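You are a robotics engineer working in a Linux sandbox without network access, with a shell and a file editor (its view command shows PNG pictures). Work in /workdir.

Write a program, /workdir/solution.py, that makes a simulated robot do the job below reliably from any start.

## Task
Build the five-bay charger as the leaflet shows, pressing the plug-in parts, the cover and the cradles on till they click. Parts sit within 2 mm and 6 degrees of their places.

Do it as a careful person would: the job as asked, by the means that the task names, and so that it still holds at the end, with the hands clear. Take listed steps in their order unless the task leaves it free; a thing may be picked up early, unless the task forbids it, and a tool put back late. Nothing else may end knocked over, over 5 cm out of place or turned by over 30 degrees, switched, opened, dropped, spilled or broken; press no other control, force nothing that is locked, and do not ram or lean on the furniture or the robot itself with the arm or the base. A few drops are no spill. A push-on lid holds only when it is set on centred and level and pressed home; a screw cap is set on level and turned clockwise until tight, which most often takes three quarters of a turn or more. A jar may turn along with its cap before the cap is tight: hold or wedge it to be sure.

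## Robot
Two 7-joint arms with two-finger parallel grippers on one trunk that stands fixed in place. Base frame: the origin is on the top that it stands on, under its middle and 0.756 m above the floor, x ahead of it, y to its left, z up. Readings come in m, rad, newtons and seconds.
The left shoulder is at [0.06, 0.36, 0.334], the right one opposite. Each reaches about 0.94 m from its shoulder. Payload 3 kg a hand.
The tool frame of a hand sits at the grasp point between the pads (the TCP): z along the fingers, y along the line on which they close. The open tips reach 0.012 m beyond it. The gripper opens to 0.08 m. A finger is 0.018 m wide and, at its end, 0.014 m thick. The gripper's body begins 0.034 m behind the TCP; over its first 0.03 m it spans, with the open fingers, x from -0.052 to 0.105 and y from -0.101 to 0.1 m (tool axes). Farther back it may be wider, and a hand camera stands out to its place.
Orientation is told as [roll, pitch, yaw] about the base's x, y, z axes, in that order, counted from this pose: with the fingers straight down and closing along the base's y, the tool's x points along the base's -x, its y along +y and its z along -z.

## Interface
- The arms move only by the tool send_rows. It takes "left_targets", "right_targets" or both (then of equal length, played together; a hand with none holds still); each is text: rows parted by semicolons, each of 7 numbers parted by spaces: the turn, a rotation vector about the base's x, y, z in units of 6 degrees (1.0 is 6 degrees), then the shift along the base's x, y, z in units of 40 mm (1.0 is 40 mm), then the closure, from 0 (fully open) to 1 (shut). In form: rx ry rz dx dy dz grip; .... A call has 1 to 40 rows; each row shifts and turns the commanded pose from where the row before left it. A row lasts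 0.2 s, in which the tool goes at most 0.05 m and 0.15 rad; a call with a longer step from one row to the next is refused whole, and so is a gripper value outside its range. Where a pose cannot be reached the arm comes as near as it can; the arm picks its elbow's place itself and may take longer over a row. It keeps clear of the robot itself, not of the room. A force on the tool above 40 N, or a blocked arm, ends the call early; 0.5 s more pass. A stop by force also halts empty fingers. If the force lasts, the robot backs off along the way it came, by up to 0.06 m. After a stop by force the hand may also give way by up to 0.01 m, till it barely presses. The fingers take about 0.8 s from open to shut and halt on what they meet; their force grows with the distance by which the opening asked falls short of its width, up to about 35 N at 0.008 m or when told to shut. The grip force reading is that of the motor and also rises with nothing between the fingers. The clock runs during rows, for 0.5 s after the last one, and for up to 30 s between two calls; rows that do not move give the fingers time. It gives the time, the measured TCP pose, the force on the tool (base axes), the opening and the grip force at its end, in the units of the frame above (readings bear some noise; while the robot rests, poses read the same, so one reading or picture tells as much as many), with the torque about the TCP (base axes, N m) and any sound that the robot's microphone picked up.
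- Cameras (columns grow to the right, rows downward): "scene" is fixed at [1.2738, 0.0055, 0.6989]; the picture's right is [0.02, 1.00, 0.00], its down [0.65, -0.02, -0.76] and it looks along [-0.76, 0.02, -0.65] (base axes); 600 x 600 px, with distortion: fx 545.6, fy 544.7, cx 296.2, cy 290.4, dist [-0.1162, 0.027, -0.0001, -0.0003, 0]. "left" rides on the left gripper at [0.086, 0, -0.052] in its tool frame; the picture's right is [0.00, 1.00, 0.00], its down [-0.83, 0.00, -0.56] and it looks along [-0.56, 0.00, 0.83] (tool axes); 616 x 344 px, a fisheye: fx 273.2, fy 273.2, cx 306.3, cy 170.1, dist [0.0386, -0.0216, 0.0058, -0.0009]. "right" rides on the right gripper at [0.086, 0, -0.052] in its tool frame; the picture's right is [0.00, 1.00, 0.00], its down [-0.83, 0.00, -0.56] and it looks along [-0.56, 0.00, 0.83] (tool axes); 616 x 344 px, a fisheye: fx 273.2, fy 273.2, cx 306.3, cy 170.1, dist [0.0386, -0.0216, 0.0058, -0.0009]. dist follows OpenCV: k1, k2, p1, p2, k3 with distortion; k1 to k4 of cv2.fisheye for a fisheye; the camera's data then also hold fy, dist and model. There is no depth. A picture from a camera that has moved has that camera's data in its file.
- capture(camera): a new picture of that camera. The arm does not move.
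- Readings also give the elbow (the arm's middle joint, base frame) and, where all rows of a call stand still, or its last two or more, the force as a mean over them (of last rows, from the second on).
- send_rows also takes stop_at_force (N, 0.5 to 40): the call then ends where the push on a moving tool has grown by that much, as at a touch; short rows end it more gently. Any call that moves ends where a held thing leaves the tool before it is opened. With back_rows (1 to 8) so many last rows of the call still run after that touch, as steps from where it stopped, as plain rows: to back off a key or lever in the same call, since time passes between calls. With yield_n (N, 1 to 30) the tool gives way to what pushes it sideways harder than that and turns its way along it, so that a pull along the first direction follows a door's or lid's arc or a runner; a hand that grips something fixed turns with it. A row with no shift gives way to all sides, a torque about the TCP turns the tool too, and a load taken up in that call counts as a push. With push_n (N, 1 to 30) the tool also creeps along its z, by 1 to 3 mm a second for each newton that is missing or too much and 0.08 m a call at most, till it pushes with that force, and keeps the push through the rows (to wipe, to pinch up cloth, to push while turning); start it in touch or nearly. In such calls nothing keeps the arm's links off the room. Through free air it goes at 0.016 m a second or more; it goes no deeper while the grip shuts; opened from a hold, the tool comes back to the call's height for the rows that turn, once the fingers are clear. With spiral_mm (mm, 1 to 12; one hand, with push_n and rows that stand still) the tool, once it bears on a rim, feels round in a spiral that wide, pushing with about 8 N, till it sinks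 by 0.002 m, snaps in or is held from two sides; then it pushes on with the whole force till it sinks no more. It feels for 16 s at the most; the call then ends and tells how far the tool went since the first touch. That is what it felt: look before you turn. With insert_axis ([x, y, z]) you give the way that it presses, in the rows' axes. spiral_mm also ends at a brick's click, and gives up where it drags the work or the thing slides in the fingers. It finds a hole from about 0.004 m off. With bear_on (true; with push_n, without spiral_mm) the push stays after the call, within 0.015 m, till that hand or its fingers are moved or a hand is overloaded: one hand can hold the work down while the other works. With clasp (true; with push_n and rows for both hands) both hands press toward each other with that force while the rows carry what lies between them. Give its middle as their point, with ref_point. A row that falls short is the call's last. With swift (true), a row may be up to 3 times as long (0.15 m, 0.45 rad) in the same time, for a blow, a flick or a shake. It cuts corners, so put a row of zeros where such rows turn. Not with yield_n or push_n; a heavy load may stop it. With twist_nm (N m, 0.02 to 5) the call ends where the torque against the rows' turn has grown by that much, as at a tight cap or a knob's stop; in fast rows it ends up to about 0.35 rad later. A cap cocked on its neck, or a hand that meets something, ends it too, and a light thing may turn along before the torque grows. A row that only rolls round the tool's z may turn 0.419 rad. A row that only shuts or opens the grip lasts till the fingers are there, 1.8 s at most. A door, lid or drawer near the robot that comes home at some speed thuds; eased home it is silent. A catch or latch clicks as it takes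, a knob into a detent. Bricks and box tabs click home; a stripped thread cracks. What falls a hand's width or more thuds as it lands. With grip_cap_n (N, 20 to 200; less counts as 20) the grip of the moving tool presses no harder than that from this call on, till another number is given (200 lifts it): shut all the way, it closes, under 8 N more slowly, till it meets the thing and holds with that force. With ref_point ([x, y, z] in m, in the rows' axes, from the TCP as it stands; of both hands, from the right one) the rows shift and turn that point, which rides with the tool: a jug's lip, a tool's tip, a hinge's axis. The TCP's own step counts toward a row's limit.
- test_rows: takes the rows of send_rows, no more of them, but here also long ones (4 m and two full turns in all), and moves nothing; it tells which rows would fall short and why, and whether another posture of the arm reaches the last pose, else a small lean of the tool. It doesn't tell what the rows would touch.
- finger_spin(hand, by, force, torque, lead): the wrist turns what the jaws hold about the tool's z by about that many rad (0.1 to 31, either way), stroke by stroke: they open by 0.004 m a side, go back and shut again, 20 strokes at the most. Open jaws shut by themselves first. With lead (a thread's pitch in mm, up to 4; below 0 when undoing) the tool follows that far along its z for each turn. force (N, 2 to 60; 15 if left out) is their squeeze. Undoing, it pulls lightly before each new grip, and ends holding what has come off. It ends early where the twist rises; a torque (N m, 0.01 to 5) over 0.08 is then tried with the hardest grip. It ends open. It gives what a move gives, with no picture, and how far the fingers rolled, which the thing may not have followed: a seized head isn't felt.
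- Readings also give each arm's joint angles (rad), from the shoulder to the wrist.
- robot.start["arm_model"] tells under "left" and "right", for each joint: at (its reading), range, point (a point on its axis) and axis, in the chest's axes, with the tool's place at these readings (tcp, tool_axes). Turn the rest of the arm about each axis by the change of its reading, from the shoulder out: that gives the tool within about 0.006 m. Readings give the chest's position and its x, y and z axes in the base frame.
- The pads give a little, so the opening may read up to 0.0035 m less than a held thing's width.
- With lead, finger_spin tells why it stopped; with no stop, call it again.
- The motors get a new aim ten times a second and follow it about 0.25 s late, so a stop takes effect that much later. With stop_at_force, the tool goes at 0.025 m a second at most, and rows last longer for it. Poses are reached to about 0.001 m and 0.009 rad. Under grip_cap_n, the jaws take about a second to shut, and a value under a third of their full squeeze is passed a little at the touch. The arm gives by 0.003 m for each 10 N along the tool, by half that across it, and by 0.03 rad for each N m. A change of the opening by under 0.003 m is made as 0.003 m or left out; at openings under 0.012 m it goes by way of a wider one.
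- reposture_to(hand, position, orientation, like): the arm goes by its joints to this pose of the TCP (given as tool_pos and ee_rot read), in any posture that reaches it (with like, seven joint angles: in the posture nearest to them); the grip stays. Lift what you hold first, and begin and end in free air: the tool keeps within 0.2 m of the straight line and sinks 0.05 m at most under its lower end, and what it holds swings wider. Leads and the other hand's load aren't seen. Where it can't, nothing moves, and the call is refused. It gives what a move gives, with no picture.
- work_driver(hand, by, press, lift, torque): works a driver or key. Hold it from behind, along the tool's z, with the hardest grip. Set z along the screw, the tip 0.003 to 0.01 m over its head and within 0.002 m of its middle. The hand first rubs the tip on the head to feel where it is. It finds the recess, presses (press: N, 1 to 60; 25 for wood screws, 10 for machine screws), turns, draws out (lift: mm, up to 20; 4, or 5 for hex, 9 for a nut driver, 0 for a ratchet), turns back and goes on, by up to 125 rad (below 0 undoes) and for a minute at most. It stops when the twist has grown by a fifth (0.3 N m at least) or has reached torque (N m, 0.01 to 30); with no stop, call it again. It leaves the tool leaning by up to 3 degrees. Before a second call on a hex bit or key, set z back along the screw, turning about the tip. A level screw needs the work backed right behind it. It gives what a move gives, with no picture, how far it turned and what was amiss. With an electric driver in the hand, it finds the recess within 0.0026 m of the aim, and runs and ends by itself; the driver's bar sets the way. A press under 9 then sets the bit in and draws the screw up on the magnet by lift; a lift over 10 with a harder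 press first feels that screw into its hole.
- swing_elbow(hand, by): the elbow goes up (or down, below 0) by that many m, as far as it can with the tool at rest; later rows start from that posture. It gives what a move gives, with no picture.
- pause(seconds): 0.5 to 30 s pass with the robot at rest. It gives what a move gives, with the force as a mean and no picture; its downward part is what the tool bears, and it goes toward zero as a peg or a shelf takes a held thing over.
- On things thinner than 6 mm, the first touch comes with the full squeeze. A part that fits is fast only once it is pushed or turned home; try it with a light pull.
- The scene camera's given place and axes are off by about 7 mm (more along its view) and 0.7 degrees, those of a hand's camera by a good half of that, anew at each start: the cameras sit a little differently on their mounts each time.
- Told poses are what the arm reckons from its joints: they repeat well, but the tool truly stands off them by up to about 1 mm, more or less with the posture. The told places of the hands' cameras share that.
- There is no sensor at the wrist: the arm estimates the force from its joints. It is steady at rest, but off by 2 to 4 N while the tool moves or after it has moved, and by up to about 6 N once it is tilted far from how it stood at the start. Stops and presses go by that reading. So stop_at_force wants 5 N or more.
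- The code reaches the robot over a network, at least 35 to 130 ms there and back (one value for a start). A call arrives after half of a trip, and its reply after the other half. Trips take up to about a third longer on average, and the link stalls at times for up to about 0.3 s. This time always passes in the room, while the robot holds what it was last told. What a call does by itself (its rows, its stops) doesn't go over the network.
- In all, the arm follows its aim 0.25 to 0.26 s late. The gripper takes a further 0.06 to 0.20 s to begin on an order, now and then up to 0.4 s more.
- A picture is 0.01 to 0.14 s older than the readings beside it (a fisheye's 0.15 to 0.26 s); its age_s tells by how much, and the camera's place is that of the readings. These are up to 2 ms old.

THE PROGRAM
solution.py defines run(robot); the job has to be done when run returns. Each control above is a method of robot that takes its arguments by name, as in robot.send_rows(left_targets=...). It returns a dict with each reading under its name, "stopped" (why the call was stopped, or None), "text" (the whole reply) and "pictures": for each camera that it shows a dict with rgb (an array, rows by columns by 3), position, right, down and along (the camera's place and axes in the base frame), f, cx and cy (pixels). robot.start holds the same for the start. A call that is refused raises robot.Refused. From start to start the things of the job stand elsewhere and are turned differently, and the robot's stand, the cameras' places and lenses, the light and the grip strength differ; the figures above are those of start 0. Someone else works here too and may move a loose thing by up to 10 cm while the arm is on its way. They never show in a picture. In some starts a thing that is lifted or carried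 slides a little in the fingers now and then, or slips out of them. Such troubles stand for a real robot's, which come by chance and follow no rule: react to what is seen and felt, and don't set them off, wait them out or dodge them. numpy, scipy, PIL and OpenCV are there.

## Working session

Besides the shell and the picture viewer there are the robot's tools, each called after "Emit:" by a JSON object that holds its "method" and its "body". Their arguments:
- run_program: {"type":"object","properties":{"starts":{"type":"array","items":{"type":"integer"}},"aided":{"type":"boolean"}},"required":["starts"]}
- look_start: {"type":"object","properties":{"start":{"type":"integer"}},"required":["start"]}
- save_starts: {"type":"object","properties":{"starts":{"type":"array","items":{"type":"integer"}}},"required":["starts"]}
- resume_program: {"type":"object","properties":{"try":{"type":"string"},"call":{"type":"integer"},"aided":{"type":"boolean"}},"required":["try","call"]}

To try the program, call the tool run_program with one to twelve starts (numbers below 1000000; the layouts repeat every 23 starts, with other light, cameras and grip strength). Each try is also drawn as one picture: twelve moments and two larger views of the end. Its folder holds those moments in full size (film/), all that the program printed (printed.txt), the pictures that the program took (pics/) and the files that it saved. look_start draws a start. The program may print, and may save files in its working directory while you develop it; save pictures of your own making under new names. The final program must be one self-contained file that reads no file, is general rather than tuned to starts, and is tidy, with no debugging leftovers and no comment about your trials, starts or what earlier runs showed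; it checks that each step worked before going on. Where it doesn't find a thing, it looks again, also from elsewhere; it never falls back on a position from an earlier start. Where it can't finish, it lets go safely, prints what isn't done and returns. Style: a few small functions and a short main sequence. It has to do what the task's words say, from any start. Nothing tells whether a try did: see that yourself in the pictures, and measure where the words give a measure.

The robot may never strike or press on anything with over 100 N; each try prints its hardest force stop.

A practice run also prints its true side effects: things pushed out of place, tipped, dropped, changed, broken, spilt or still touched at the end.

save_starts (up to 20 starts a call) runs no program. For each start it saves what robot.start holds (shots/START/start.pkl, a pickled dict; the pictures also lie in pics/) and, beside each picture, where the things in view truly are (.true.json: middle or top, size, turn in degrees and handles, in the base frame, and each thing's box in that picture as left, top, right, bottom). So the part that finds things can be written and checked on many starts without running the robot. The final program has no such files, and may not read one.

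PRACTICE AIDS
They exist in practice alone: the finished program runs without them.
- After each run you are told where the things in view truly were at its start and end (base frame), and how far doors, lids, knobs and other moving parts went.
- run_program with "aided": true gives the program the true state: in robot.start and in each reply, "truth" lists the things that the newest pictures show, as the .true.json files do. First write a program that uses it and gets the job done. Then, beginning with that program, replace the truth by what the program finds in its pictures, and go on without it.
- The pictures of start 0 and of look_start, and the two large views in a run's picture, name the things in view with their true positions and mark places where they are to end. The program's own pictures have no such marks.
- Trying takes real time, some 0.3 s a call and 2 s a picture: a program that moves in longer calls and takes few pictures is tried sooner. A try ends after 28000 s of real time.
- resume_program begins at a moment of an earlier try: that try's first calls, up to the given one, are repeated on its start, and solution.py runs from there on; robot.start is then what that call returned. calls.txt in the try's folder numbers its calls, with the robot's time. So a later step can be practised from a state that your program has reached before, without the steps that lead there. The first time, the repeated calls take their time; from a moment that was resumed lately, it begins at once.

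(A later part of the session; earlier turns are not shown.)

```bash
cd /workdir && wc -l src/*; cat src/10* src/20* src/30*
```

```text
  120 src/10_geometry.py
  168 src/20_models.py
  185 src/30_vision.py
  141 src/40_arm.py
   81 src/50_finding.py
  181 src/55_parts.py
  220 src/60_bench.py
  179 src/70_planning.py
  346 src/80_skills.py
 1621 total
"""Build the five-bay charger.

Lengths are in mm, angles in rad, and poses are 4 x 4 matrices. Every thing is a union of
boxes, which serves both to find it in the pictures and to keep the hands clear of it.
"""
import collections
import contextlib
import functools
import itertools

import cv2
import numpy as np
from scipy.ndimage import gaussian_filter, grey_opening
from scipy.optimize import least_squares
from scipy.spatial import ConvexHull
from scipy.spatial.transform import Rotation

X, Y, Z = np.eye(3)
DEG = np.pi / 180
inv, norm = np.linalg.inv, np.linalg.norm


# ---------------------------------------------------------------- geometry

def pose(place=(0, 0, 0), turn=(0, 0, 0)):
    """A pose from a place and a rotation vector or matrix."""
    out = np.eye(4)
    turn = np.asarray(turn, float)
    out[:3, :3] = turn if turn.ndim == 2 else cv2.Rodrigues(turn)[0]
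    out[:3, 3] = place
    return out


def apply(frame, points):
    return np.asarray(points, float) @ frame[:3, :3].T + frame[:3, 3]


def nudged(frame, step):
    """The pose turned about its own origin by step[:3] and shifted by step[3:]."""
    return pose(frame[:3, 3] + step[3:], pose(turn=step[:3])[:3, :3] @ frame[:3, :3])


def offset(start, end):
    """The step that nudges one pose into another."""
    turn = Rotation.from_matrix(end[:3, :3] @ start[:3, :3].T).as_rotvec()
    return np.r_[turn, end[:3, 3] - start[:3, 3]]


def raised(frame, height):
    return pose(Z * height) @ frame


def levelled(frame):
    return pose(frame[:3, 3], Z * np.arctan2(frame[1, 0], frame[0, 0]))


def unit(vectors):
    return vectors / (norm(vectors, axis=-1, keepdims=True) + 1e-12)


def box(half_x, half_y, bottom, top, x=0, y=0):
    return [[(x - half_x, x + half_x), (y - half_y, y + half_y), (bottom, top)]]


def ring(half_x, half_y, wall, bottom, top, x=0, y=0):
    """Four walls round an opening of the given half size."""
    return [part for side in (-1, 1) for part in
            box(wall / 2, half_y + wall, bottom, top, x + side * (half_x + wall / 2), y)
            + box(half_x + wall, wall / 2, bottom, top, x, y + side * (half_y + wall / 2))]


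def distance(boxes, points):
    """Signed distance from each point to the nearest box."""
    flat = np.ascontiguousarray(points.reshape(-1, 3).T)
    beyond = np.maximum(boxes[:, :, :1] - flat, flat - boxes[:, :, 1:])
    return (norm(np.maximum(beyond, 0), axis=1) + np.minimum(beyond.max(1), 0)).min(0).reshape(points.shape[:-1])


def blocked(boxes, eye, points):
    """Whether a box lies between the eye and each point."""
    sight = points - eye
    length = norm(sight, axis=1, keepdims=True)
    pace = (length / np.where(abs(sight) < 1e-9, 1e-9, sight)).astype(np.float32)
    enter, leave = 0, (length - 0.3).astype(np.float32)
    for axis in range(3):
        low, high = ((boxes[:, axis] + (0.03, -0.03) - eye[axis]).T.astype(np.float32))[:, None] * pace[:, axis, None]
        enter, leave = np.maximum(enter, np.minimum(low, high)), np.minimum(leave, np.maximum(low, high))
    return (enter < leave).any(1)


def edges_of(boxes, density):
    """Points on the outer edges of a union of boxes, each with the spans of its two faces."""
    found = []
    for limits, axis in itertools.product(boxes, range(3)):
        count = int(np.ceil(np.ptp(limits[axis]) ** 0.6 * density))
        spans = list(limits)
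        spans[axis] = limits[axis, 0] + (np.arange(count) + 0.5) / count * np.ptp(limits[axis])
        found += [(*point, axis) for point in itertools.product(*spans)]
    found = np.unique(np.round(found, 3), axis=0)
    points, ways = found[:, :3], np.eye(3)[found[:, 3].astype(int)]
    quarters = np.array([np.stack([a * np.roll(ways, 1, 1), b * np.roll(ways, 2, 1)], 1)
                         for a in (-1, 1) for b in (-1, 1)])
    probes = points + 0.02 * quarters.sum(2) + 0.011 * ways
    solid = distance(boxes, probes) < 0
    outer = np.flatnonzero(solid.sum(0) == 1)
    quarter = solid.argmax(0)[outer]
    faces, inside = quarters[quarter, outer], probes[quarter, outer]
    goes_on = [distance(boxes, inside[:, None] + faces * reach) < 0 for reach in np.arange(0.25, 10, 0.5)]
    return points[outer], faces * np.cumprod(goes_on, 0).sum(0)[..., None] / 2


def skin_of(boxes, step):
    """Points spread over the faces of boxes."""
    points = []
    for limits in boxes:
        axes = [np.linspace(*span, int(np.ceil(np.ptp(span) / step)) + 1) for span in limits]
        grid = np.stack(np.meshgrid(*axes), -1).reshape(-1, 3)
        points.append(grid[distance(limits[None], grid) > -1e-6])
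    return np.concatenate(points)


# ---------------------------------------------------------------- the kit

SIGHTS = unit(skin_of(np.array(box(3, 3, -3, 3)), 1.2))


class Shape:
    """Pieces, whose edges show in a picture, and plain boxes, which only take up room."""

    def __init__(self, name, pieces, plain=(), density=2.0, corners=None, bevel=0.0, colour=None):
        self.name, self.bevel, self.colour = name, bevel, colour
        self.boxes = np.array(sum(pieces, []) + list(plain), float)
        self.points, self.faces = map(np.concatenate, zip(*(edges_of(np.array(p, float), density) for p in pieces)))
        if corners:
            inset = corners - abs(self.points[:, :2])
            sharp = ~((inset > -0.2) & (inset < 5)).all(1)
            self.points, self.faces = self.points[sharp], self.faces[sharp]
        self.low, self.high = self.boxes[:, :, 0].min(0), self.boxes[:, :, 1].max(0)
        self.bounds = np.c_[self.low, self.high][None]
        self.middle, self.radius = (self.low + self.high) / 2, float(norm(self.high - self.low)) / 2

    def outlines(self):
        """For each of the SIGHTS, 60 of the edge points that show from there."""
        shown = [np.flatnonzero(~blocked(self.boxes, self.middle + sight * 8 * self.radius, self.points))
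                 for sight in SIGHTS]
        return np.array([points[np.linspace(0, len(points) - 1, 60).astype(int)] for points in shown])


class Part(Shape):
    """A shape to be built in.

    ups are its directions that may point up where it lies, rests those it may be set down with.
    Each of its handles is a box and the axes to grip it along. It goes depth mm into its
    seats on the shape called host, and snaps tells whether it must then be pressed till it clicks.
    """

    def __init__(self, name, colour, pieces, plain=(), *, ups, rests, handles, host, seats, depth,
                 snaps=False, twofold=False, **options):
        super().__init__(name, pieces, plain, colour=colour, **options)
        self.ups, self.rests, self.handles = unit(np.array(ups, float)), rests, handles
        self.host, self.seats, self.depth, self.snaps = host, [pose(seat) for seat in seats], depth, snaps
        self.twins = [pose(turn=Z * turn) for turn in (0, np.pi)[:1 + twofold]]
        self.overlook = 190 if self.radius > 100 else 110  # the height from which a camera measures it well
        self.solid = Shape(name, [self.bounds.tolist()], density=0.01, colour=colour)
        skin = np.unique(skin_of(self.boxes, min(6, self.radius / 4)).round(1), axis=0)
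        sides = ConvexHull(skin).equations
        self.hull = skin[(skin @ sides[:, :3].T + sides[:, 3]).max(1) > -0.1]
        self.core = skin_of(self.boxes[:1] @ [(0.7, 0.3), (0.3, 0.7)], self.radius / 4)


class Thing:
    """A shape in a pose, and how sure the pictures are of it."""

    def __init__(self, shape, frame=np.eye(4)):
        self.shape, self.pose, self.merit = shape, frame, 1.0

    @property
    def middle(self):
        return apply(self.pose, self.shape.middle)


SIDES = (-1, 1)
BAYS = (-92, -46, 0, 46, 92)
NESTS = list(itertools.product((180, 238, 296), (-15, 45)))

# The kit's frame: origin on the tray under the middle of the base, x towards the inlet's notch.
BASE = Shape("base", [
    box(1.25, 29, 0, 20, -123.75) + box(125, 29, 0, 2.5) + box(5.5, 8, 0, 5, 119.5)
    + [b for s in SIDES for b in box(125, 1.25, 0, 20, 0, s * 27.75) + box(1.25, 10.5, 0, 20, 123.75, s * 18.5)]],
    [b for s in SIDES for b in ring(35.4, 8.4, 1.5, 0, 5.5, s * 50) + box(3.5, 3.5, 0, 13, s * 103, 14)
     + box(3.5, 3.5, 0, 13, s * 103, -14) + box(1.8, 1.8, 0, 19, s * 103, -14)], 1.0, (125, 29), colour="black")
FITTINGS = Shape("stops, nests, rails and label on the tray", [
    [b for s in SIDES for t in SIDES
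     for b in box(10.8, 3.7, 0, 7.7, s * 122.85, t * 33.9) + box(3.7, 10.8, 0, 7.7, s * 129.95, t * 26.8)],
    [b for x, y in NESTS for b in ring(6, 4, 4, 0, 8, x, y)]],
    [b for s in SIDES for b in box(3, 26, 0, 8, s * 70, 93) + box(3, 36, 0, 4, s * 69, 177)]
    + box(44, 8, 0, 0.1, 0, -63), 1.0, colour="black")
TRAY = Shape("tray", [box(349.3, 149.25, -9, 0, 0, 75)], density=1)
LANDMARKS = (BASE, FITTINGS, TRAY)
LEAFLET = Shape("leaflet", [box(210, 152, -2, 0, 0, 152)], density=1)
TABLE = Shape("table", [box(2000, 2000, -500, -9)], density=0.01)
OUT_OF_BOUNDS = Shape("space off the table's corner", [box(400, 400, 0, 2000, -930, -640)], density=0.01)
STAND = Shape("the arms' feet and the pole between them", [box(55, 55, 0, 1200)],
              [b for s in SIDES for half in ((110, 60), (90, 90), (60, 110)) for b in box(*half, 0, 200, 60, s * 360)],
              density=0.01)

INLET = Part("power inlet", "blue",
             [box(4.08, 11, 0, 14.5, -2.92) + box(1.25, 11, 0, 14.5, 5.75) + box(7, 7.7, 0, 14.5)],
             ups=[Z, X, -X, Y], rests=[Z, X, -X, Y, -Y], handles=[(box(7, 11, 0, 14.5), [X, Y, Z])],
             host=BASE, seats=[(120.9, 0, 5)], depth=15)
BAR = Part("ballast bar", "grey", [box(35, 8, 0, 10)],
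           ups=[Z, Y], rests=[Z, Y], handles=[(box(35, 8, 0, 10), [X, Y, Z])],
           host=BASE, seats=[(s * 50, 0, 2.5) for s in SIDES], depth=3, twofold=True)
BOARD = Part("circuit board", "green",
             [box(109, 20, 0, 1.6), box(7.3, 5.3, 1.6, 8.6, -23, -11)] + [box(7.3, 5.3, 1.6, 8.6, x, 6) for x in BAYS],
             ups=[Z], rests=[], handles=[(box(7.3, 5.3, 1.6, 8.6, 0, 6), [X])],
             host=BASE, seats=[(0, 0, 13)], depth=6, density=1.2)
MODULE = Part("controller module", "grey", [box(11, 7, 0, 8), box(5, 3, -5, 0)], box(4, 2, -6, 0),
              ups=[Z, -Z, Y, X, (0, 6, 4.8), (6, 0, 6.8)], rests=[X, -X, Y, -Y, -Z],
              handles=[(box(11, 7, 0, 8), [X, Y])],
              host=BOARD, seats=[(-23, -11, 21.6)], depth=6, snaps=True, twofold=True, bevel=0.22)
BLOCK = Part("contact block", "orange",
             [box(7, 6, 0, 10), box(5, 3, -5, 0), box(0.7, 0.7, 10, 18.3, -3.25) + box(0.7, 0.7, 10, 18.3, 3.25)],
             box(4, 2, -6, 0), ups=[Y, X, Z], rests=[Y, -Y, X, -X],
             handles=[(box(7, 6, 0, 10), [X, Y]), (box(4, 0.7, -6, 18.3), [Z])],
             host=BOARD, seats=[(x, 6, 21.6) for x in BAYS], depth=6, snaps=True, twofold=True, bevel=0.22)
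COVER = Part("cover", "grey",
             [ring(122.5, 26.5, 2.5, 0, 16) + [b for x in BAYS for b in ring(14, 18, 10, 14, 16, x)]
              + [b for s in SIDES for b in box(5, 28, 14, 16, s * 119)]],
             [b for s in SIDES for b in box(120, 0.7, -4, 0, 0, s * 25.5)],
             ups=[Z], rests=[], handles=[(box(32, 10, 14, 16), [X]), (box(10, 29, 0, 16), [Y])],
             host=BASE, seats=[(0, 0, 20)], depth=4, snaps=True, density=1.2, corners=(125, 29))
STRIPE = np.linspace((-105, -26, 16), (105, -26, 16))  # the green line along the front of the cover
CRADLE = Part("cradle", "black", [ring(16.5, 21.5, 2.5, 0, 12.5) + box(19, 24, 0, 2) + box(16, 1.25, 0, 23, 0, 22.75)],
              box(13.7, 17.7, -6, 0), ups=[Z, X, -X, Y, -Y, (0, 1, -4.4)], rests=[Z, X, -X, Y, -Y],
              handles=[(box(19, 24, 0, 12.5), [X, Y])],
              host=COVER, seats=[(x, 0, 36) for x in BAYS], depth=6, snaps=True, corners=(19, 24))

# The hand, in the tool's frame; a finger's frame lies on its pad.
MOUNT = pose((86, 0, -52), -Y * 34.16 * DEG) @ pose(turn=Z * 90 * DEG)
FINGER = Shape("finger", [box(8.85, 4.75, -5.6, 9.4, 0, 4.75), box(8.85, 2.4, -5.6, 9.4, 0, 11.9)],
               box(5, 7, 9.4, 11.5, 0, 7.2) + box(9.5, 6, -15, -6.5, 0, 15) + box(10.5, 7, -36, -15, 0, 20))
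PALM = Shape("palm", [box(14, 101, -50, -34) + box(21, 102, -70, -50) + box(28, 103, -100, -70)
                      + box(15, 16, -82, -45, -37) + box(40, 12, -100, -70, 60)], density=0.01)
CLAW = Shape("room that a finger takes", [box(8.75, 7.25, -6.5, 12, 0, 7.25)], FINGER.boxes[-2:].tolist(), 0.01)
CAMERA = Shape("camera", [box(12, 12, -25, -1)], density=0.01)


def fingers(opening, shape=CLAW):
    return [Thing(shape, pose(turn=Z * turn) @ pose(Y * opening / 2)) for turn in (0, np.pi)]


def placed(frame, things):
    return [Thing(thing.shape, frame @ thing.pose) for thing in things]


WRIST = [Thing(PALM), Thing(CAMERA, MOUNT)]


def gaps(points, things, limit):
    """The distance from each point to the nearest of the things, or the limit if that is less."""
    found = np.full(points.shape[:-1], float(limit))
    for thing in things:
        local = apply(inv(thing.pose), points)
        near = distance(thing.shape.bounds, local) < limit
        found[near] = np.minimum(found[near], distance(thing.shape.boxes, local[near]))
    return found


def room_for(riders, frames, things, limit):
    """For each frame, the least gap between the things and those that ride on it, or the limit if that is less."""
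    boxes = frames[:, None] @ [rider.pose @ pose(limits.mean(1)) for rider in riders for limits in rider.shape.boxes]
    halves = np.concatenate([np.ptp(rider.shape.boxes, axis=2) / 2 for rider in riders])
    found = np.full(len(frames), float(limit))
    centres, radii = boxes[..., :3, 3].copy(), norm(halves, axis=1) + limit
    for thing in things:
        back, sizes = inv(thing.pose), np.ptp(thing.shape.boxes, axis=2) / 2
        frame, n = np.nonzero(distance(thing.shape.bounds, apply(back, centres)) < radii)
        local = back @ boxes[frame, n]
        spans, middles = local[:, :3, :3] * halves[n, None], thing.shape.boxes.mean(2)
        b, a = np.nonzero(np.all([abs(local[:, i, 3] - middles[:, i, None]) - sizes[:, i, None]
                                  < abs(spans[:, i]) @ np.ones(3) + limit for i in range(3)], 0))
        own = local[a, :3, :3].mT
        axes = unit(np.hstack([own, own * 0 + np.eye(3)] + [own @ np.cross(np.eye(3), axis) for axis in (X, Y, Z)]))
        gap = abs(axes @ (local[a, :3, 3] - middles[b])[..., None]) - abs(axes) @ sizes[b, :, None]
        np.minimum.at(found, frame[a], (gap[..., 0] - abs(axes @ spans[a]) @ np.ones(3)).max(1))
    return found


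# ---------------------------------------------------------------- fitting shapes to pictures

NEAR = (6, 4, 3, 2, 2, 1.5, 1.5)
WIDE = (16, 14, 12, 10, 8, 6) + NEAR


def told_pose(picture):
    left, _, right = np.linalg.svd(np.c_[picture["right"], picture["down"], picture["along"]])
    return pose(np.array(picture["position"]) * 1000, left @ right)


class View:
    """A picture, the pose of its camera, and the parts of the hand that stand in front of it."""

    def __init__(self, picture, frame, own=()):
        self.picture, self.pose, self.own, self.grains = picture, frame, list(own), {}
        self.light = cv2.GaussianBlur((picture["rgb"] / np.float32(255)) ** 2.2, (0, 0), 0.7)
        self.image = 255 * self.light ** (1 / 2.2)
        self.focus = np.array([picture["f"], picture["fy"]])
        self.centre = np.array([picture["cx"], picture["cy"]])
        self.fisheye = picture["model"] == "fisheye"
        self.bend = np.array(picture["dist"])[[3, 2, 1, 0] if self.fisheye else [4, 1, 0]]

    @property
    def eye(self):
        return self.pose[:3, 3]

    def project(self, points):
        local = (points - self.eye) @ self.pose[:3, :3]
        aside = np.hypot(local[..., 0], local[..., 1]) + 1e-9
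        angle = np.arctan2(aside, local[..., 2])
        angle = np.minimum(angle, 1.7) if self.fisheye else np.tan(np.minimum(angle, 0.9))
        radius = angle * np.polyval(np.r_[self.bend, 1], angle ** 2)
        return local[..., :2] * (radius / aside)[..., None] * self.focus + self.centre

    def slope(self, points):
        """The pixels of points, and how they move per mm."""
        pixels = self.project(points)
        return pixels, np.stack([self.project(points + axis * 0.01) - pixels for axis in (X, Y, Z)], -1) * 100

    def grain(self, blur):
        """At each pixel, the doubled angle across an edge as a complex number, of size near 1 if the edge is clear."""
        blur = 1.5 ** max(-1, round(np.log(blur) / np.log(1.5)))
        if blur not in self.grains:
            image = cv2.GaussianBlur(self.image, (0, 0), blur)
            down, right = np.gradient(image * (1 + blur), axis=(0, 1))
            doubled = (right + 1j * down) ** 2
            self.grains[blur] = doubled.sum(2) / (abs(doubled).sum(2) + (4 + 0.1 * image.mean(2)) ** 2)
        return self.grains[blur]

    def sees(self, points, things):
        """Whether each point lies in the picture, hidden by none of the things."""
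        pixels = self.project(points)
        seen = (pixels > 6).all(1) & (pixels < np.array(self.image.shape[1::-1]) - 7).all(1)
        if self.fisheye:
            seen &= norm(pixels - self.centre, axis=1) < 280
        for thing in placed(self.pose, self.own) + list(things):
            near = np.flatnonzero(seen)
            near = near[norm(np.cross(unit(points[near] - self.eye), thing.middle - self.eye), axis=1)
                        < thing.shape.radius]
            if len(near):
                back = inv(thing.pose)
                seen[near] = ~blocked(thing.shape.boxes, apply(back, self.eye), apply(back, points[near]))
        return seen

    def facing(self, thing):
        """For each of the thing's edge points, how many of its two faces are turned to the camera."""
        sight = thing.shape.points - apply(inv(thing.pose), self.eye)
        return (np.einsum("nfj,nj->nf", thing.shape.faces, sight) > 0).sum(1)

    def edges(self, thing, others=()):
        """The thing's edge points that show here, bar those that a thin face crowds against another edge."""
        points, faces = apply(thing.pose, thing.shape.points), thing.shape.faces @ thing.pose[:3, :3].T
        slope, facing = self.slope(points)[1], self.facing(thing)
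        along = np.einsum("nij,nj->ni", slope, unit(np.cross(faces[:, 0], faces[:, 1])))
        width = abs(np.einsum("ni,nij,nfj->nf", unit(along)[:, ::-1] * (1, -1), slope, faces))
        clear = (facing == 1) | ((facing == 2) & (width.min(1) > 3.5))
        chosen = np.flatnonzero(clear & (norm(along, axis=1) > 0.2 * norm(slope, axis=(1, 2))))
        return chosen[self.sees(points[chosen], [thing] + [t for t in others if t is not thing])]

    def match(self, thing, chosen, reach):
        """For edge points: how their pixel moves with the pose, how far off the picture's edge is, its strength."""
        faces = thing.shape.faces[chosen]
        points = apply(thing.pose, thing.shape.points[chosen] + thing.shape.bevel * unit(faces).sum(1))
        pixels, slope = self.slope(points)
        along = unit(np.einsum("nij,nj->ni", slope, np.cross(faces[:, 0], faces[:, 1]) @ thing.pose[:3, :3].T))
        across = along[:, ::-1] * (1, -1)
        steps = np.arange(-np.ceil(reach) - 1.5, np.ceil(reach) + 1.6, 0.5)
        line = pixels[:, None] + across[:, None] * steps[:, None]
        profile = sum(sample(self.light, line + along[:, None] * shift) for shift in (-1.5, 0, 1.5)) / 3
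        rise = norm(profile[:, 2:] - profile[:, :-2], axis=2)
        before, here, after = rise[:, :-2], rise[:, 1:-1], rise[:, 2:]
        contrast = ((here >= before) & (here > after)) * here / np.sqrt(abs(profile[:, 2:-2]).mean(2) + 0.005)
        best = np.arange(len(points)), (np.sqrt(contrast) * np.exp(-(steps[2:-2] / reach) ** 2)).argmax(1)
        before, here, after, contrast = before[best], here[best], after[best], contrast[best]
        between = (after - before) / np.maximum(8 * here - 4 * (before + after), 1e-9)
        miss = steps[2:-2][best[1]] + (contrast > 0) * between
        return points, np.einsum("ni,nij->nj", across, slope), miss, contrast ** 2 / (contrast ** 2 + 0.05 ** 2)


def sample(image, pixels):
    return cv2.remap(image, pixels.astype(np.float32), None, cv2.INTER_CUBIC, borderMode=cv2.BORDER_REPLICATE)


def spread(turn, shift, axes=np.eye(3)):
    """The weight of a guessed pose that may be off by so many degrees and mm about and along the axes."""
    both = np.kron(np.eye(2), axes[:3, :3])
    return both @ np.diag(1 / np.r_[np.ones(3) * turn * DEG, np.ones(3) * shift] ** 2) @ both.T


def fit(sightings, frame, prior, others=(), reaches=NEAR):
    """Move a frame, and the things that ride on it, till their edges lie on those in the views.

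    sightings are pairs of a view and a thing. Returns the frame and the weight of the evidence.
    """
    now, weight = frame, np.zeros((6, 6))
    for turn, reach in enumerate(reaches):
        moved = placed(now @ inv(frame), [thing for _, thing in sightings])
        if turn % 3 == 0:
            still = [t for t in others if not any(t is thing for _, thing in sightings)]
            shown = [view.edges(thing, still + [t for (v, _), t in zip(sightings, moved) if v is view])
                     for (view, _), thing in zip(sightings, moved)]
        weight, drive = np.zeros((6, 6)), prior @ offset(now, frame)
        for (view, _), thing, chosen in zip(sightings, moved, shown):
            if len(chosen):
                points, pull, miss, strength = view.match(thing, chosen, reach)
                rows = np.c_[np.cross(points - now[:3, 3], pull), pull]
                trust = strength / (1 + (3 * miss / reach) ** 2) * (1.5 / reach) ** 2
                weight += rows.T @ (rows * trust[:, None])
                drive += rows.T @ (trust * miss)
        now = nudged(now, np.linalg.solve(weight + prior, drive))
    return now, weight


def anchor(view, marks, prior, others):
    """Correct the pose of a view's camera by things whose poses are known."""
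    seen, _ = fit([(view, mark) for mark in marks], view.pose, prior, others)
    view.pose = view.pose @ inv(seen) @ view.pose


def agreement(thing, views, others=()):
    """The share of the thing's edges that the views show in place. Its far ends count most, faint creases least."""
    marks, weights = [], []
    for view in views:
        chosen = view.edges(thing, others)
        if len(chosen):
            _, pull, miss, strength = view.match(thing, chosen, 2.5)
            left = miss
            for _ in range(3):  # the camera may stand a little off its reckoned place
                trust = strength * np.exp(-(left / 2) ** 2) / len(miss)
                left = miss - pull @ np.linalg.solve(pull.T * trust @ pull + 0.2 * np.eye(3), pull.T * trust @ miss)
            marks += list(np.sqrt(strength) * np.exp(-left ** 2))
            excuse = 0.75 * (view.facing(thing)[chosen] == 2) * (1 - strength)
            weights += list((400 + norm(thing.shape.points[chosen] - thing.shape.middle, axis=1) ** 2) * (1 - excuse))
    return np.dot(marks, weights) / (sum(weights) + 2500)


def likeness(shape, frames, shifts, views, blur):
    """A quick score for the shape in each of the frames, moved by each of that frame's shifts."""
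    total = 0
    for view in views:
        sight = view.eye - frames[:, :3, 3] - frames[:, :3, :3] @ shape.middle
        chosen = shape.outlines[(np.einsum("na,nab->nb", sight, frames[:, :3, :3]) @ SIGHTS.T).argmax(1)]
        pixels, slope = view.slope(shape.points[chosen] @ frames[:, :3, :3].mT + frames[:, None, :3, 3])
        ways = np.cross(shape.faces[:, 0], shape.faces[:, 1])[chosen] @ frames[:, :3, :3].mT
        along = (unit(np.einsum("npia,npa->npi", slope, ways)) @ (1, -1j)).astype(np.complex64)
        grain = np.pad(view.grain(blur * view.focus[0] / norm(sight[0])), 1)
        column, row = (np.clip(pixels[:, None, :, i] + shifts @ slope[:, :, i].mT + 1.5, 0, grain.shape[1 - i] - 1)
                       .astype(int) for i in (0, 1))
        total = total - (grain[row, column] @ along[..., None] ** 2)[..., 0].real / chosen.shape[1]
    return total / len(views)


def likeliest(shape, frames, shifts, views, blur, count=1):
    """The best few of those poses, no two of them turned nearly alike."""
    shifts = np.broadcast_to(shifts, (len(frames), *shifts.shape[-2:]))
    scores = np.concatenate([likeness(shape, frames[n:n + 50], shifts[n:n + 50], views, blur)
                             for n in range(0, len(frames), 50)])
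    found = []
    for n in np.argsort(-scores.max(1)):
        if len(found) < count and all(norm(offset(frames[n], other)[:3]) > 20 * DEG for other in found):
            found.append(pose(shifts[n, scores[n].argmax()]) @ frames[n])
    return found
```

```bash
cd /workdir && cat src/40* src/50*
```

```text
# ---------------------------------------------------------------- an arm

# Balls round the right arm stretched straight up, from its shoulder: link, x, y, z, radius.
BALLS = np.array([(1, 0, 0, 130, 65), (1, 0, 0, 230, 60), (2, 82, -50, 316, 68), (2, 82, 50, 316, 68),
                  (3, 0, 0, 400, 60), (3, 0, 0, 470, 60), (4, 0, 45, 520, 55), (4, 0, 85, 580, 40),
                  (4, 0, 90, 635, 40), (4, 0, 72, 700, 58), (5, 0, 0, 700, 55), (5, -85, 0, 670, 52),
                  (5, -85, 0, 715, 52), (6, -88, 0, 770, 50), (6, -133, -45, 782, 30)])


class Trouble(Exception):
    """A step did not go as meant."""


class Arm:
    """An arm's kinematics, its latest readings and its simple moves."""

    def __init__(self, robot, side):
        self.robot, self.side, self.mount = robot, side, MOUNT
        self.load, self.width, self.source, self.clicked = [], 0, None, False
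        model, chest = robot.start["arm_model"][side], np.array(robot.start["chest position"])
        self.limits = np.array(model["range"]).T
        self.axes, self.pivots = unit(np.array(model["axis"])), (model["point"] + chest) * 1000
        stretch = self.links(-np.array([model["at"]]))[0]
        self.axes = np.einsum("jab,jb->ja", stretch[:, :3, :3], self.axes)
        self.pivots = np.array([apply(link, pivot) for link, pivot in zip(stretch, self.pivots)])
        self.stretched = stretch[-1] @ pose((model["tcp"] + chest) * 1000, np.transpose(model["tool_axes"]))
        self.balls = self.pivots[0] + BALLS[:, 1:4] * (1, 1 if side == "right" else -1, 1)
        self.parked = np.array([0.35 if side == "right" else 0, -0.3, 0, 1.5, 0, 1.94, 0])
        self.read(robot.start)
        self.jaws = min(self.opening, 80)

    def links(self, joints):
        """For each posture, how each link has moved from the stretched arm."""
        moves = np.tile(np.eye(4), (len(joints), 7, 1, 1))
        for j, (axis, pivot) in enumerate(zip(self.axes, self.pivots)):
            cross, angle = np.cross(np.eye(3), axis), joints[:, j, None, None]
            moves[:, j, :3, :3] += np.sin(angle) * cross + (1 - np.cos(angle)) * (cross @ cross)
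            moves[:, j, :3, 3] = pivot - moves[:, j, :3, :3] @ pivot
            if j:
                moves[:, j] = moves[:, j - 1] @ moves[:, j]
        return moves

    def tools(self, joints):
        return self.links(joints)[:, -1] @ self.stretched

    def body(self, joints):
        links = self.links(joints)[:, BALLS[:, 0]]
        return np.einsum("njab,jb->nja", links[..., :3, :3], self.balls) + links[..., :3, 3]

    def solve(self, goals, start=None, swivel=0):
        """Elbow-up postures for the tool poses, and the strain of each, which is infinite if out of reach."""
        joints = np.tile([0, 0.4, 0, 1.8, 0, 0.9, 0] if start is None else start, (len(goals), 1))
        if start is None:
            way = goals[:, :3, 3] - 200 * goals[:, :3, 2] - self.pivots[0]
            joints[:, 0] = np.arctan2(way[:, 1], way[:, 0]) * self.axes[0, 2]
        for turn in range(26):
            links = self.links(joints)
            tools = links[:, -1] @ self.stretched
            axes, pivots = (np.einsum("njab,jb->nja", links[..., :3, :3], v) for v in (self.axes, self.pivots))
            levers = tools[:, None, :3, 3] - pivots - links[..., :3, 3]
            effect = np.concatenate([axes * 300, np.cross(axes, levers)], 2)
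            twist = Rotation.from_matrix(goals[:, :3, :3] @ tools[:, :3, :3].mT).as_rotvec()
            miss = np.c_[twist * 300, (goals - tools)[:, :3, 3]]
            relax = (swivel - joints) * (0, 0, 0.6, 0, 0.3 * (swivel == 0), 0, 0) * (turn < 21 and start is None)
            rest = miss - np.einsum("nj,nja->na", relax, effect)
            step = relax + (effect @ np.linalg.solve(effect.mT @ effect + 200 * np.eye(6), rest[..., None]))[..., 0]
            joints += step / np.maximum(1, abs(step[:, :6]).max(1, keepdims=True) / 0.4)
            joints[:, :6] = np.clip(joints[:, :6], *self.limits[:, :6])
            joints[:, 3] = np.maximum(joints[:, 3], 0.6)
        if start is None:
            joints[:, 6] -= np.round((joints[:, 6] - self.limits[:, 6].mean()) / (2 * np.pi)) * 2 * np.pi
        spare = np.minimum(joints - self.limits[0], self.limits[1] - joints)
        spare[:, 3] = np.minimum(spare[:, 3], joints[:, 3] - 0.5)
        strain = (np.maximum(0, 1 - spare / 0.5) ** 2).sum(1) * 3 + 0.3 * joints[:, 2] ** 2 + 0.15 * joints[:, 4] ** 2
        return joints, np.where((norm(miss, axis=1) < 1) & (spare.min(1) > 0.1), strain, np.inf)

    def lifted(self, joints, height):
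        return self.solve(raised(self.tools(joints[None]), height), joints)[0][0]

    def read(self, reply):
        turn = Rotation.from_euler("xyz", reply[self.side + "_ee_rot"]).as_matrix() * (-1, 1, -1)
        self.tool = pose(np.array(reply[self.side + "_tool_pos"]) * 1000, turn)
        self.joints, self.force = np.array(reply[self.side + "_joint angles"]), np.array(reply[self.side + "_ft_force"])
        self.opening, heard = reply[self.side + "_opening"] * 1000, str(reply.get("heard"))
        if "snap" in heard or "pop" in heard:
            self.clicked = heard.rfind("snap") > heard.rfind("pop")
        if self.load and self.opening < self.width - 5:
            raise Trouble(f"the {self.load.pop().shape.name} slipped out of the fingers")
        return not reply["stopped"]

    def rows(self, step, count, **options):
        """Send the same step so many times. Returns whether nothing stopped the arm."""
        row = " ".join(f"{value:.5f}" for value in (*step[:3] / (6 * DEG), *step[3:] / 40, 1 - self.jaws / 80))
        try:
            return self.read(self.robot.send_rows(**{self.side + "_targets": ";".join([row] * count)}, **options))
        except self.robot.Refused as refusal:
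            raise Trouble(f"the {self.side} arm refused a move: {refusal}")

    def move(self, goal, pace=20, **options):
        """Go straight to a pose, by at most pace mm a row. Returns whether it got there."""
        step = offset(self.tool, goal)
        count = min(40, int(max(norm(step[:3]) / 0.1, norm(step[3:]) / pace)) + 1)
        return self.rows(step / count, count, **options) and norm((self.tool - goal)[:3, 3]) < 4

    def push(self, force, way=-Z, **options):
        """Push, and then relax where the tool has got to. Returns the force that it met."""
        self.rows(np.zeros(6), 12, push_n=force, insert_axis=unit(way).tolist(), **options)
        met = self.force
        if not self.reposture(self.tool, self.joints):
            self.rows(np.zeros(6), 12, push_n=1, insert_axis=unit(way).tolist())
        return met

    def reposture(self, goal, joints):
        """Returns whether the robot took the order."""
        turn = Rotation.from_matrix(goal[:3, :3] * (-1, 1, -1)).as_euler("xyz")
        try:
            reply = self.robot.reposture_to(hand=self.side, position=(goal[:3, 3] / 1000).tolist(),
                                            orientation=turn.tolist(), like=joints.tolist())
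        except self.robot.Refused:
            return False
        if not self.read(reply):
            raise Trouble(reply["stopped"])
        return True

    def swing(self, joints):
        """Go by the joints to a posture, in stages so short that the robot has little choice of way."""
        span, goal = abs(joints - self.joints).max(), self.tools(joints[None])[0]
        if span < 1.1 and self.reposture(goal, joints):
            return
        if span > 0.3:
            self.swing((self.joints + joints) / 2)
            self.swing(joints)
        elif not self.move(goal):
            raise Trouble(f"the {self.side} arm can't get there")

    def grip(self, jaws):
        if abs(min(jaws, 80) - self.jaws) > 0.5:
            self.jaws = min(jaws, 80)
            self.rows(np.zeros(6), 1)


# ---------------------------------------------------------------- finding things

def grid(xs, ys, z=0):
    return np.stack(np.broadcast_arrays(*np.meshgrid(xs, ys), z), -1).astype(float)


def find_kit(view):
    """The pose of the light tray with the dark base on it, from a view in the robot's frame."""
    plan = sample(view.image[..., 0], view.project(grid(np.arange(-100, 1200, 4), np.arange(-600, 800, 4))))
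    cells = grid(np.arange(-400, 401, 4), np.arange(-400, 401, 4))
    guesses = []
    for heading in np.arange(0, 360, 3) * DEG:
        local = apply(pose(TRAY.middle * (1, 1, 0), -Z * heading), cells)
        outside, base = distance(TRAY.boxes, local), distance(np.array(box(127, 31, 0, 1)), local)
        sketch = np.where(outside > 0, 0.4, base > 0).astype(np.float32)
        near = outside < 25
        sketch = near * (sketch - sketch[near].mean())
        _, score, _, corner = cv2.minMaxLoc(cv2.matchTemplate(plan, sketch, cv2.TM_CCORR))
        guesses.append((score, pose((300 + 4 * corner[0], 4 * corner[1] - 200, 0), Z * heading)))
    best = max(guesses, key=lambda guess: guess[0])[1]
    options = []
    for turn in (0, np.pi):
        kit = best @ pose(turn=Z * turn) @ pose(-TRAY.middle * (1, 1, 0))
        kit, _ = fit([(view, Thing(shape, kit)) for shape in LANDMARKS], kit, spread((1, 1, 3), 12), reaches=WIDE)
        options.append((np.mean([merit(Thing(shape, kit), [view], []) for shape in (BASE, FITTINGS)]), kit))
    return max(options, key=lambda option: option[0])


def find_leaflet(view):
    """The leaflet that leans behind the tray, from a view in the kit's frame."""
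    shifts, options = grid(np.arange(-150, 151, 6), np.arange(-10, 11, 5)).reshape(-1, 3), []
    for y in range(200, 340, 20):
        frames = np.array([pose((0, y, TABLE.high[2]), Z * turn * DEG) @ pose(turn=X * 60 * DEG)
                           for turn in range(-24, 25, 2)])
        leaflet = Thing(LEAFLET, likeliest(LEAFLET, frames, shifts, [view], 6)[0])
        leaflet.pose, _ = fit([(view, leaflet)], leaflet.pose, spread((0.3, 0.3, 3), (20, 20, 1)), reaches=WIDE[3:])
        options.append((agreement(leaflet, [view]), leaflet))
    return max(options, key=lambda option: option[0])


def find_tcp(views):
    """Where the point between the fingers lies in the frame of the camera that took the views."""
    views = [(View(view.picture, np.eye(4)), view.own) for view in views]
    shifts = np.array(list(itertools.product(np.arange(-12, 12.1, 1.5), repeat=3)))
    scores = sum(likeness(FINGER, finger.pose[None], shifts[None], [view], 1.2)
                 for view, own in views for finger in own[:2])
    shift = pose(shifts[scores.argmax()])
    fingers = [(view, Thing(FINGER, shift @ finger.pose)) for view, own in views for finger in own[:2]]
    return fit(fingers, shift @ inv(MOUNT), spread(0.05, 3))[0][:3, 3]


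def find_mount(views, tools, kit):
    """The true place of a hand camera on its tool, and of the kit, from views of the tray and the fingers."""
    tcp = find_tcp(views)
    mount = inv(pose(tcp, MOUNT[:3, :3].T))
    for view, tool in zip(views, tools):
        view.pose = inv(kit) @ tool @ mount
    turns = np.array([pose(turn=Z * turn * DEG) for turn in range(-2, 3)])
    shifts = np.array(list(itertools.product(np.arange(-44, 45, 4.0), repeat=3)))
    scores = sum(likeness(shape, turns, shifts, views, 4) for shape in LANDMARKS)
    turn, shift = np.unravel_index(scores.argmax(), scores.shape)
    kit = kit @ pose(shifts[shift]) @ turns[turn]

    def misfit(steps):
        place, camera = nudged(kit, np.r_[0, 0, steps[:4]]), nudged(mount, steps[4:])
        misses = [root @ offset(seen, view.pose @ inv(tool @ camera) @ place)
                  for view, tool, (seen, root) in zip(views, tools, fits)]
        return np.r_[np.ravel(misses), 10 * apply(camera, tcp)]

    for reaches in (WIDE[3:], NEAR, NEAR[2:]):
        fits = []
        for view, tool in zip(views, tools):
            view.pose = inv(kit) @ tool @ mount
            seen, weight = fit([(view, Thing(shape)) for shape in LANDMARKS], np.eye(4),
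                               spread(0.3, 2), reaches=reaches)
            fits.append((seen, np.linalg.cholesky(inv(inv(weight + spread(90, 900)) + inv(spread(0.1, 0.5)))).T))
        steps = least_squares(misfit, np.zeros(10), loss="soft_l1", x_scale="jac").x
        kit, mount = nudged(kit, np.r_[0, 0, steps[:4]]), nudged(mount, steps[4:])
    return mount, kit, misfit(np.zeros(10)).std()
```

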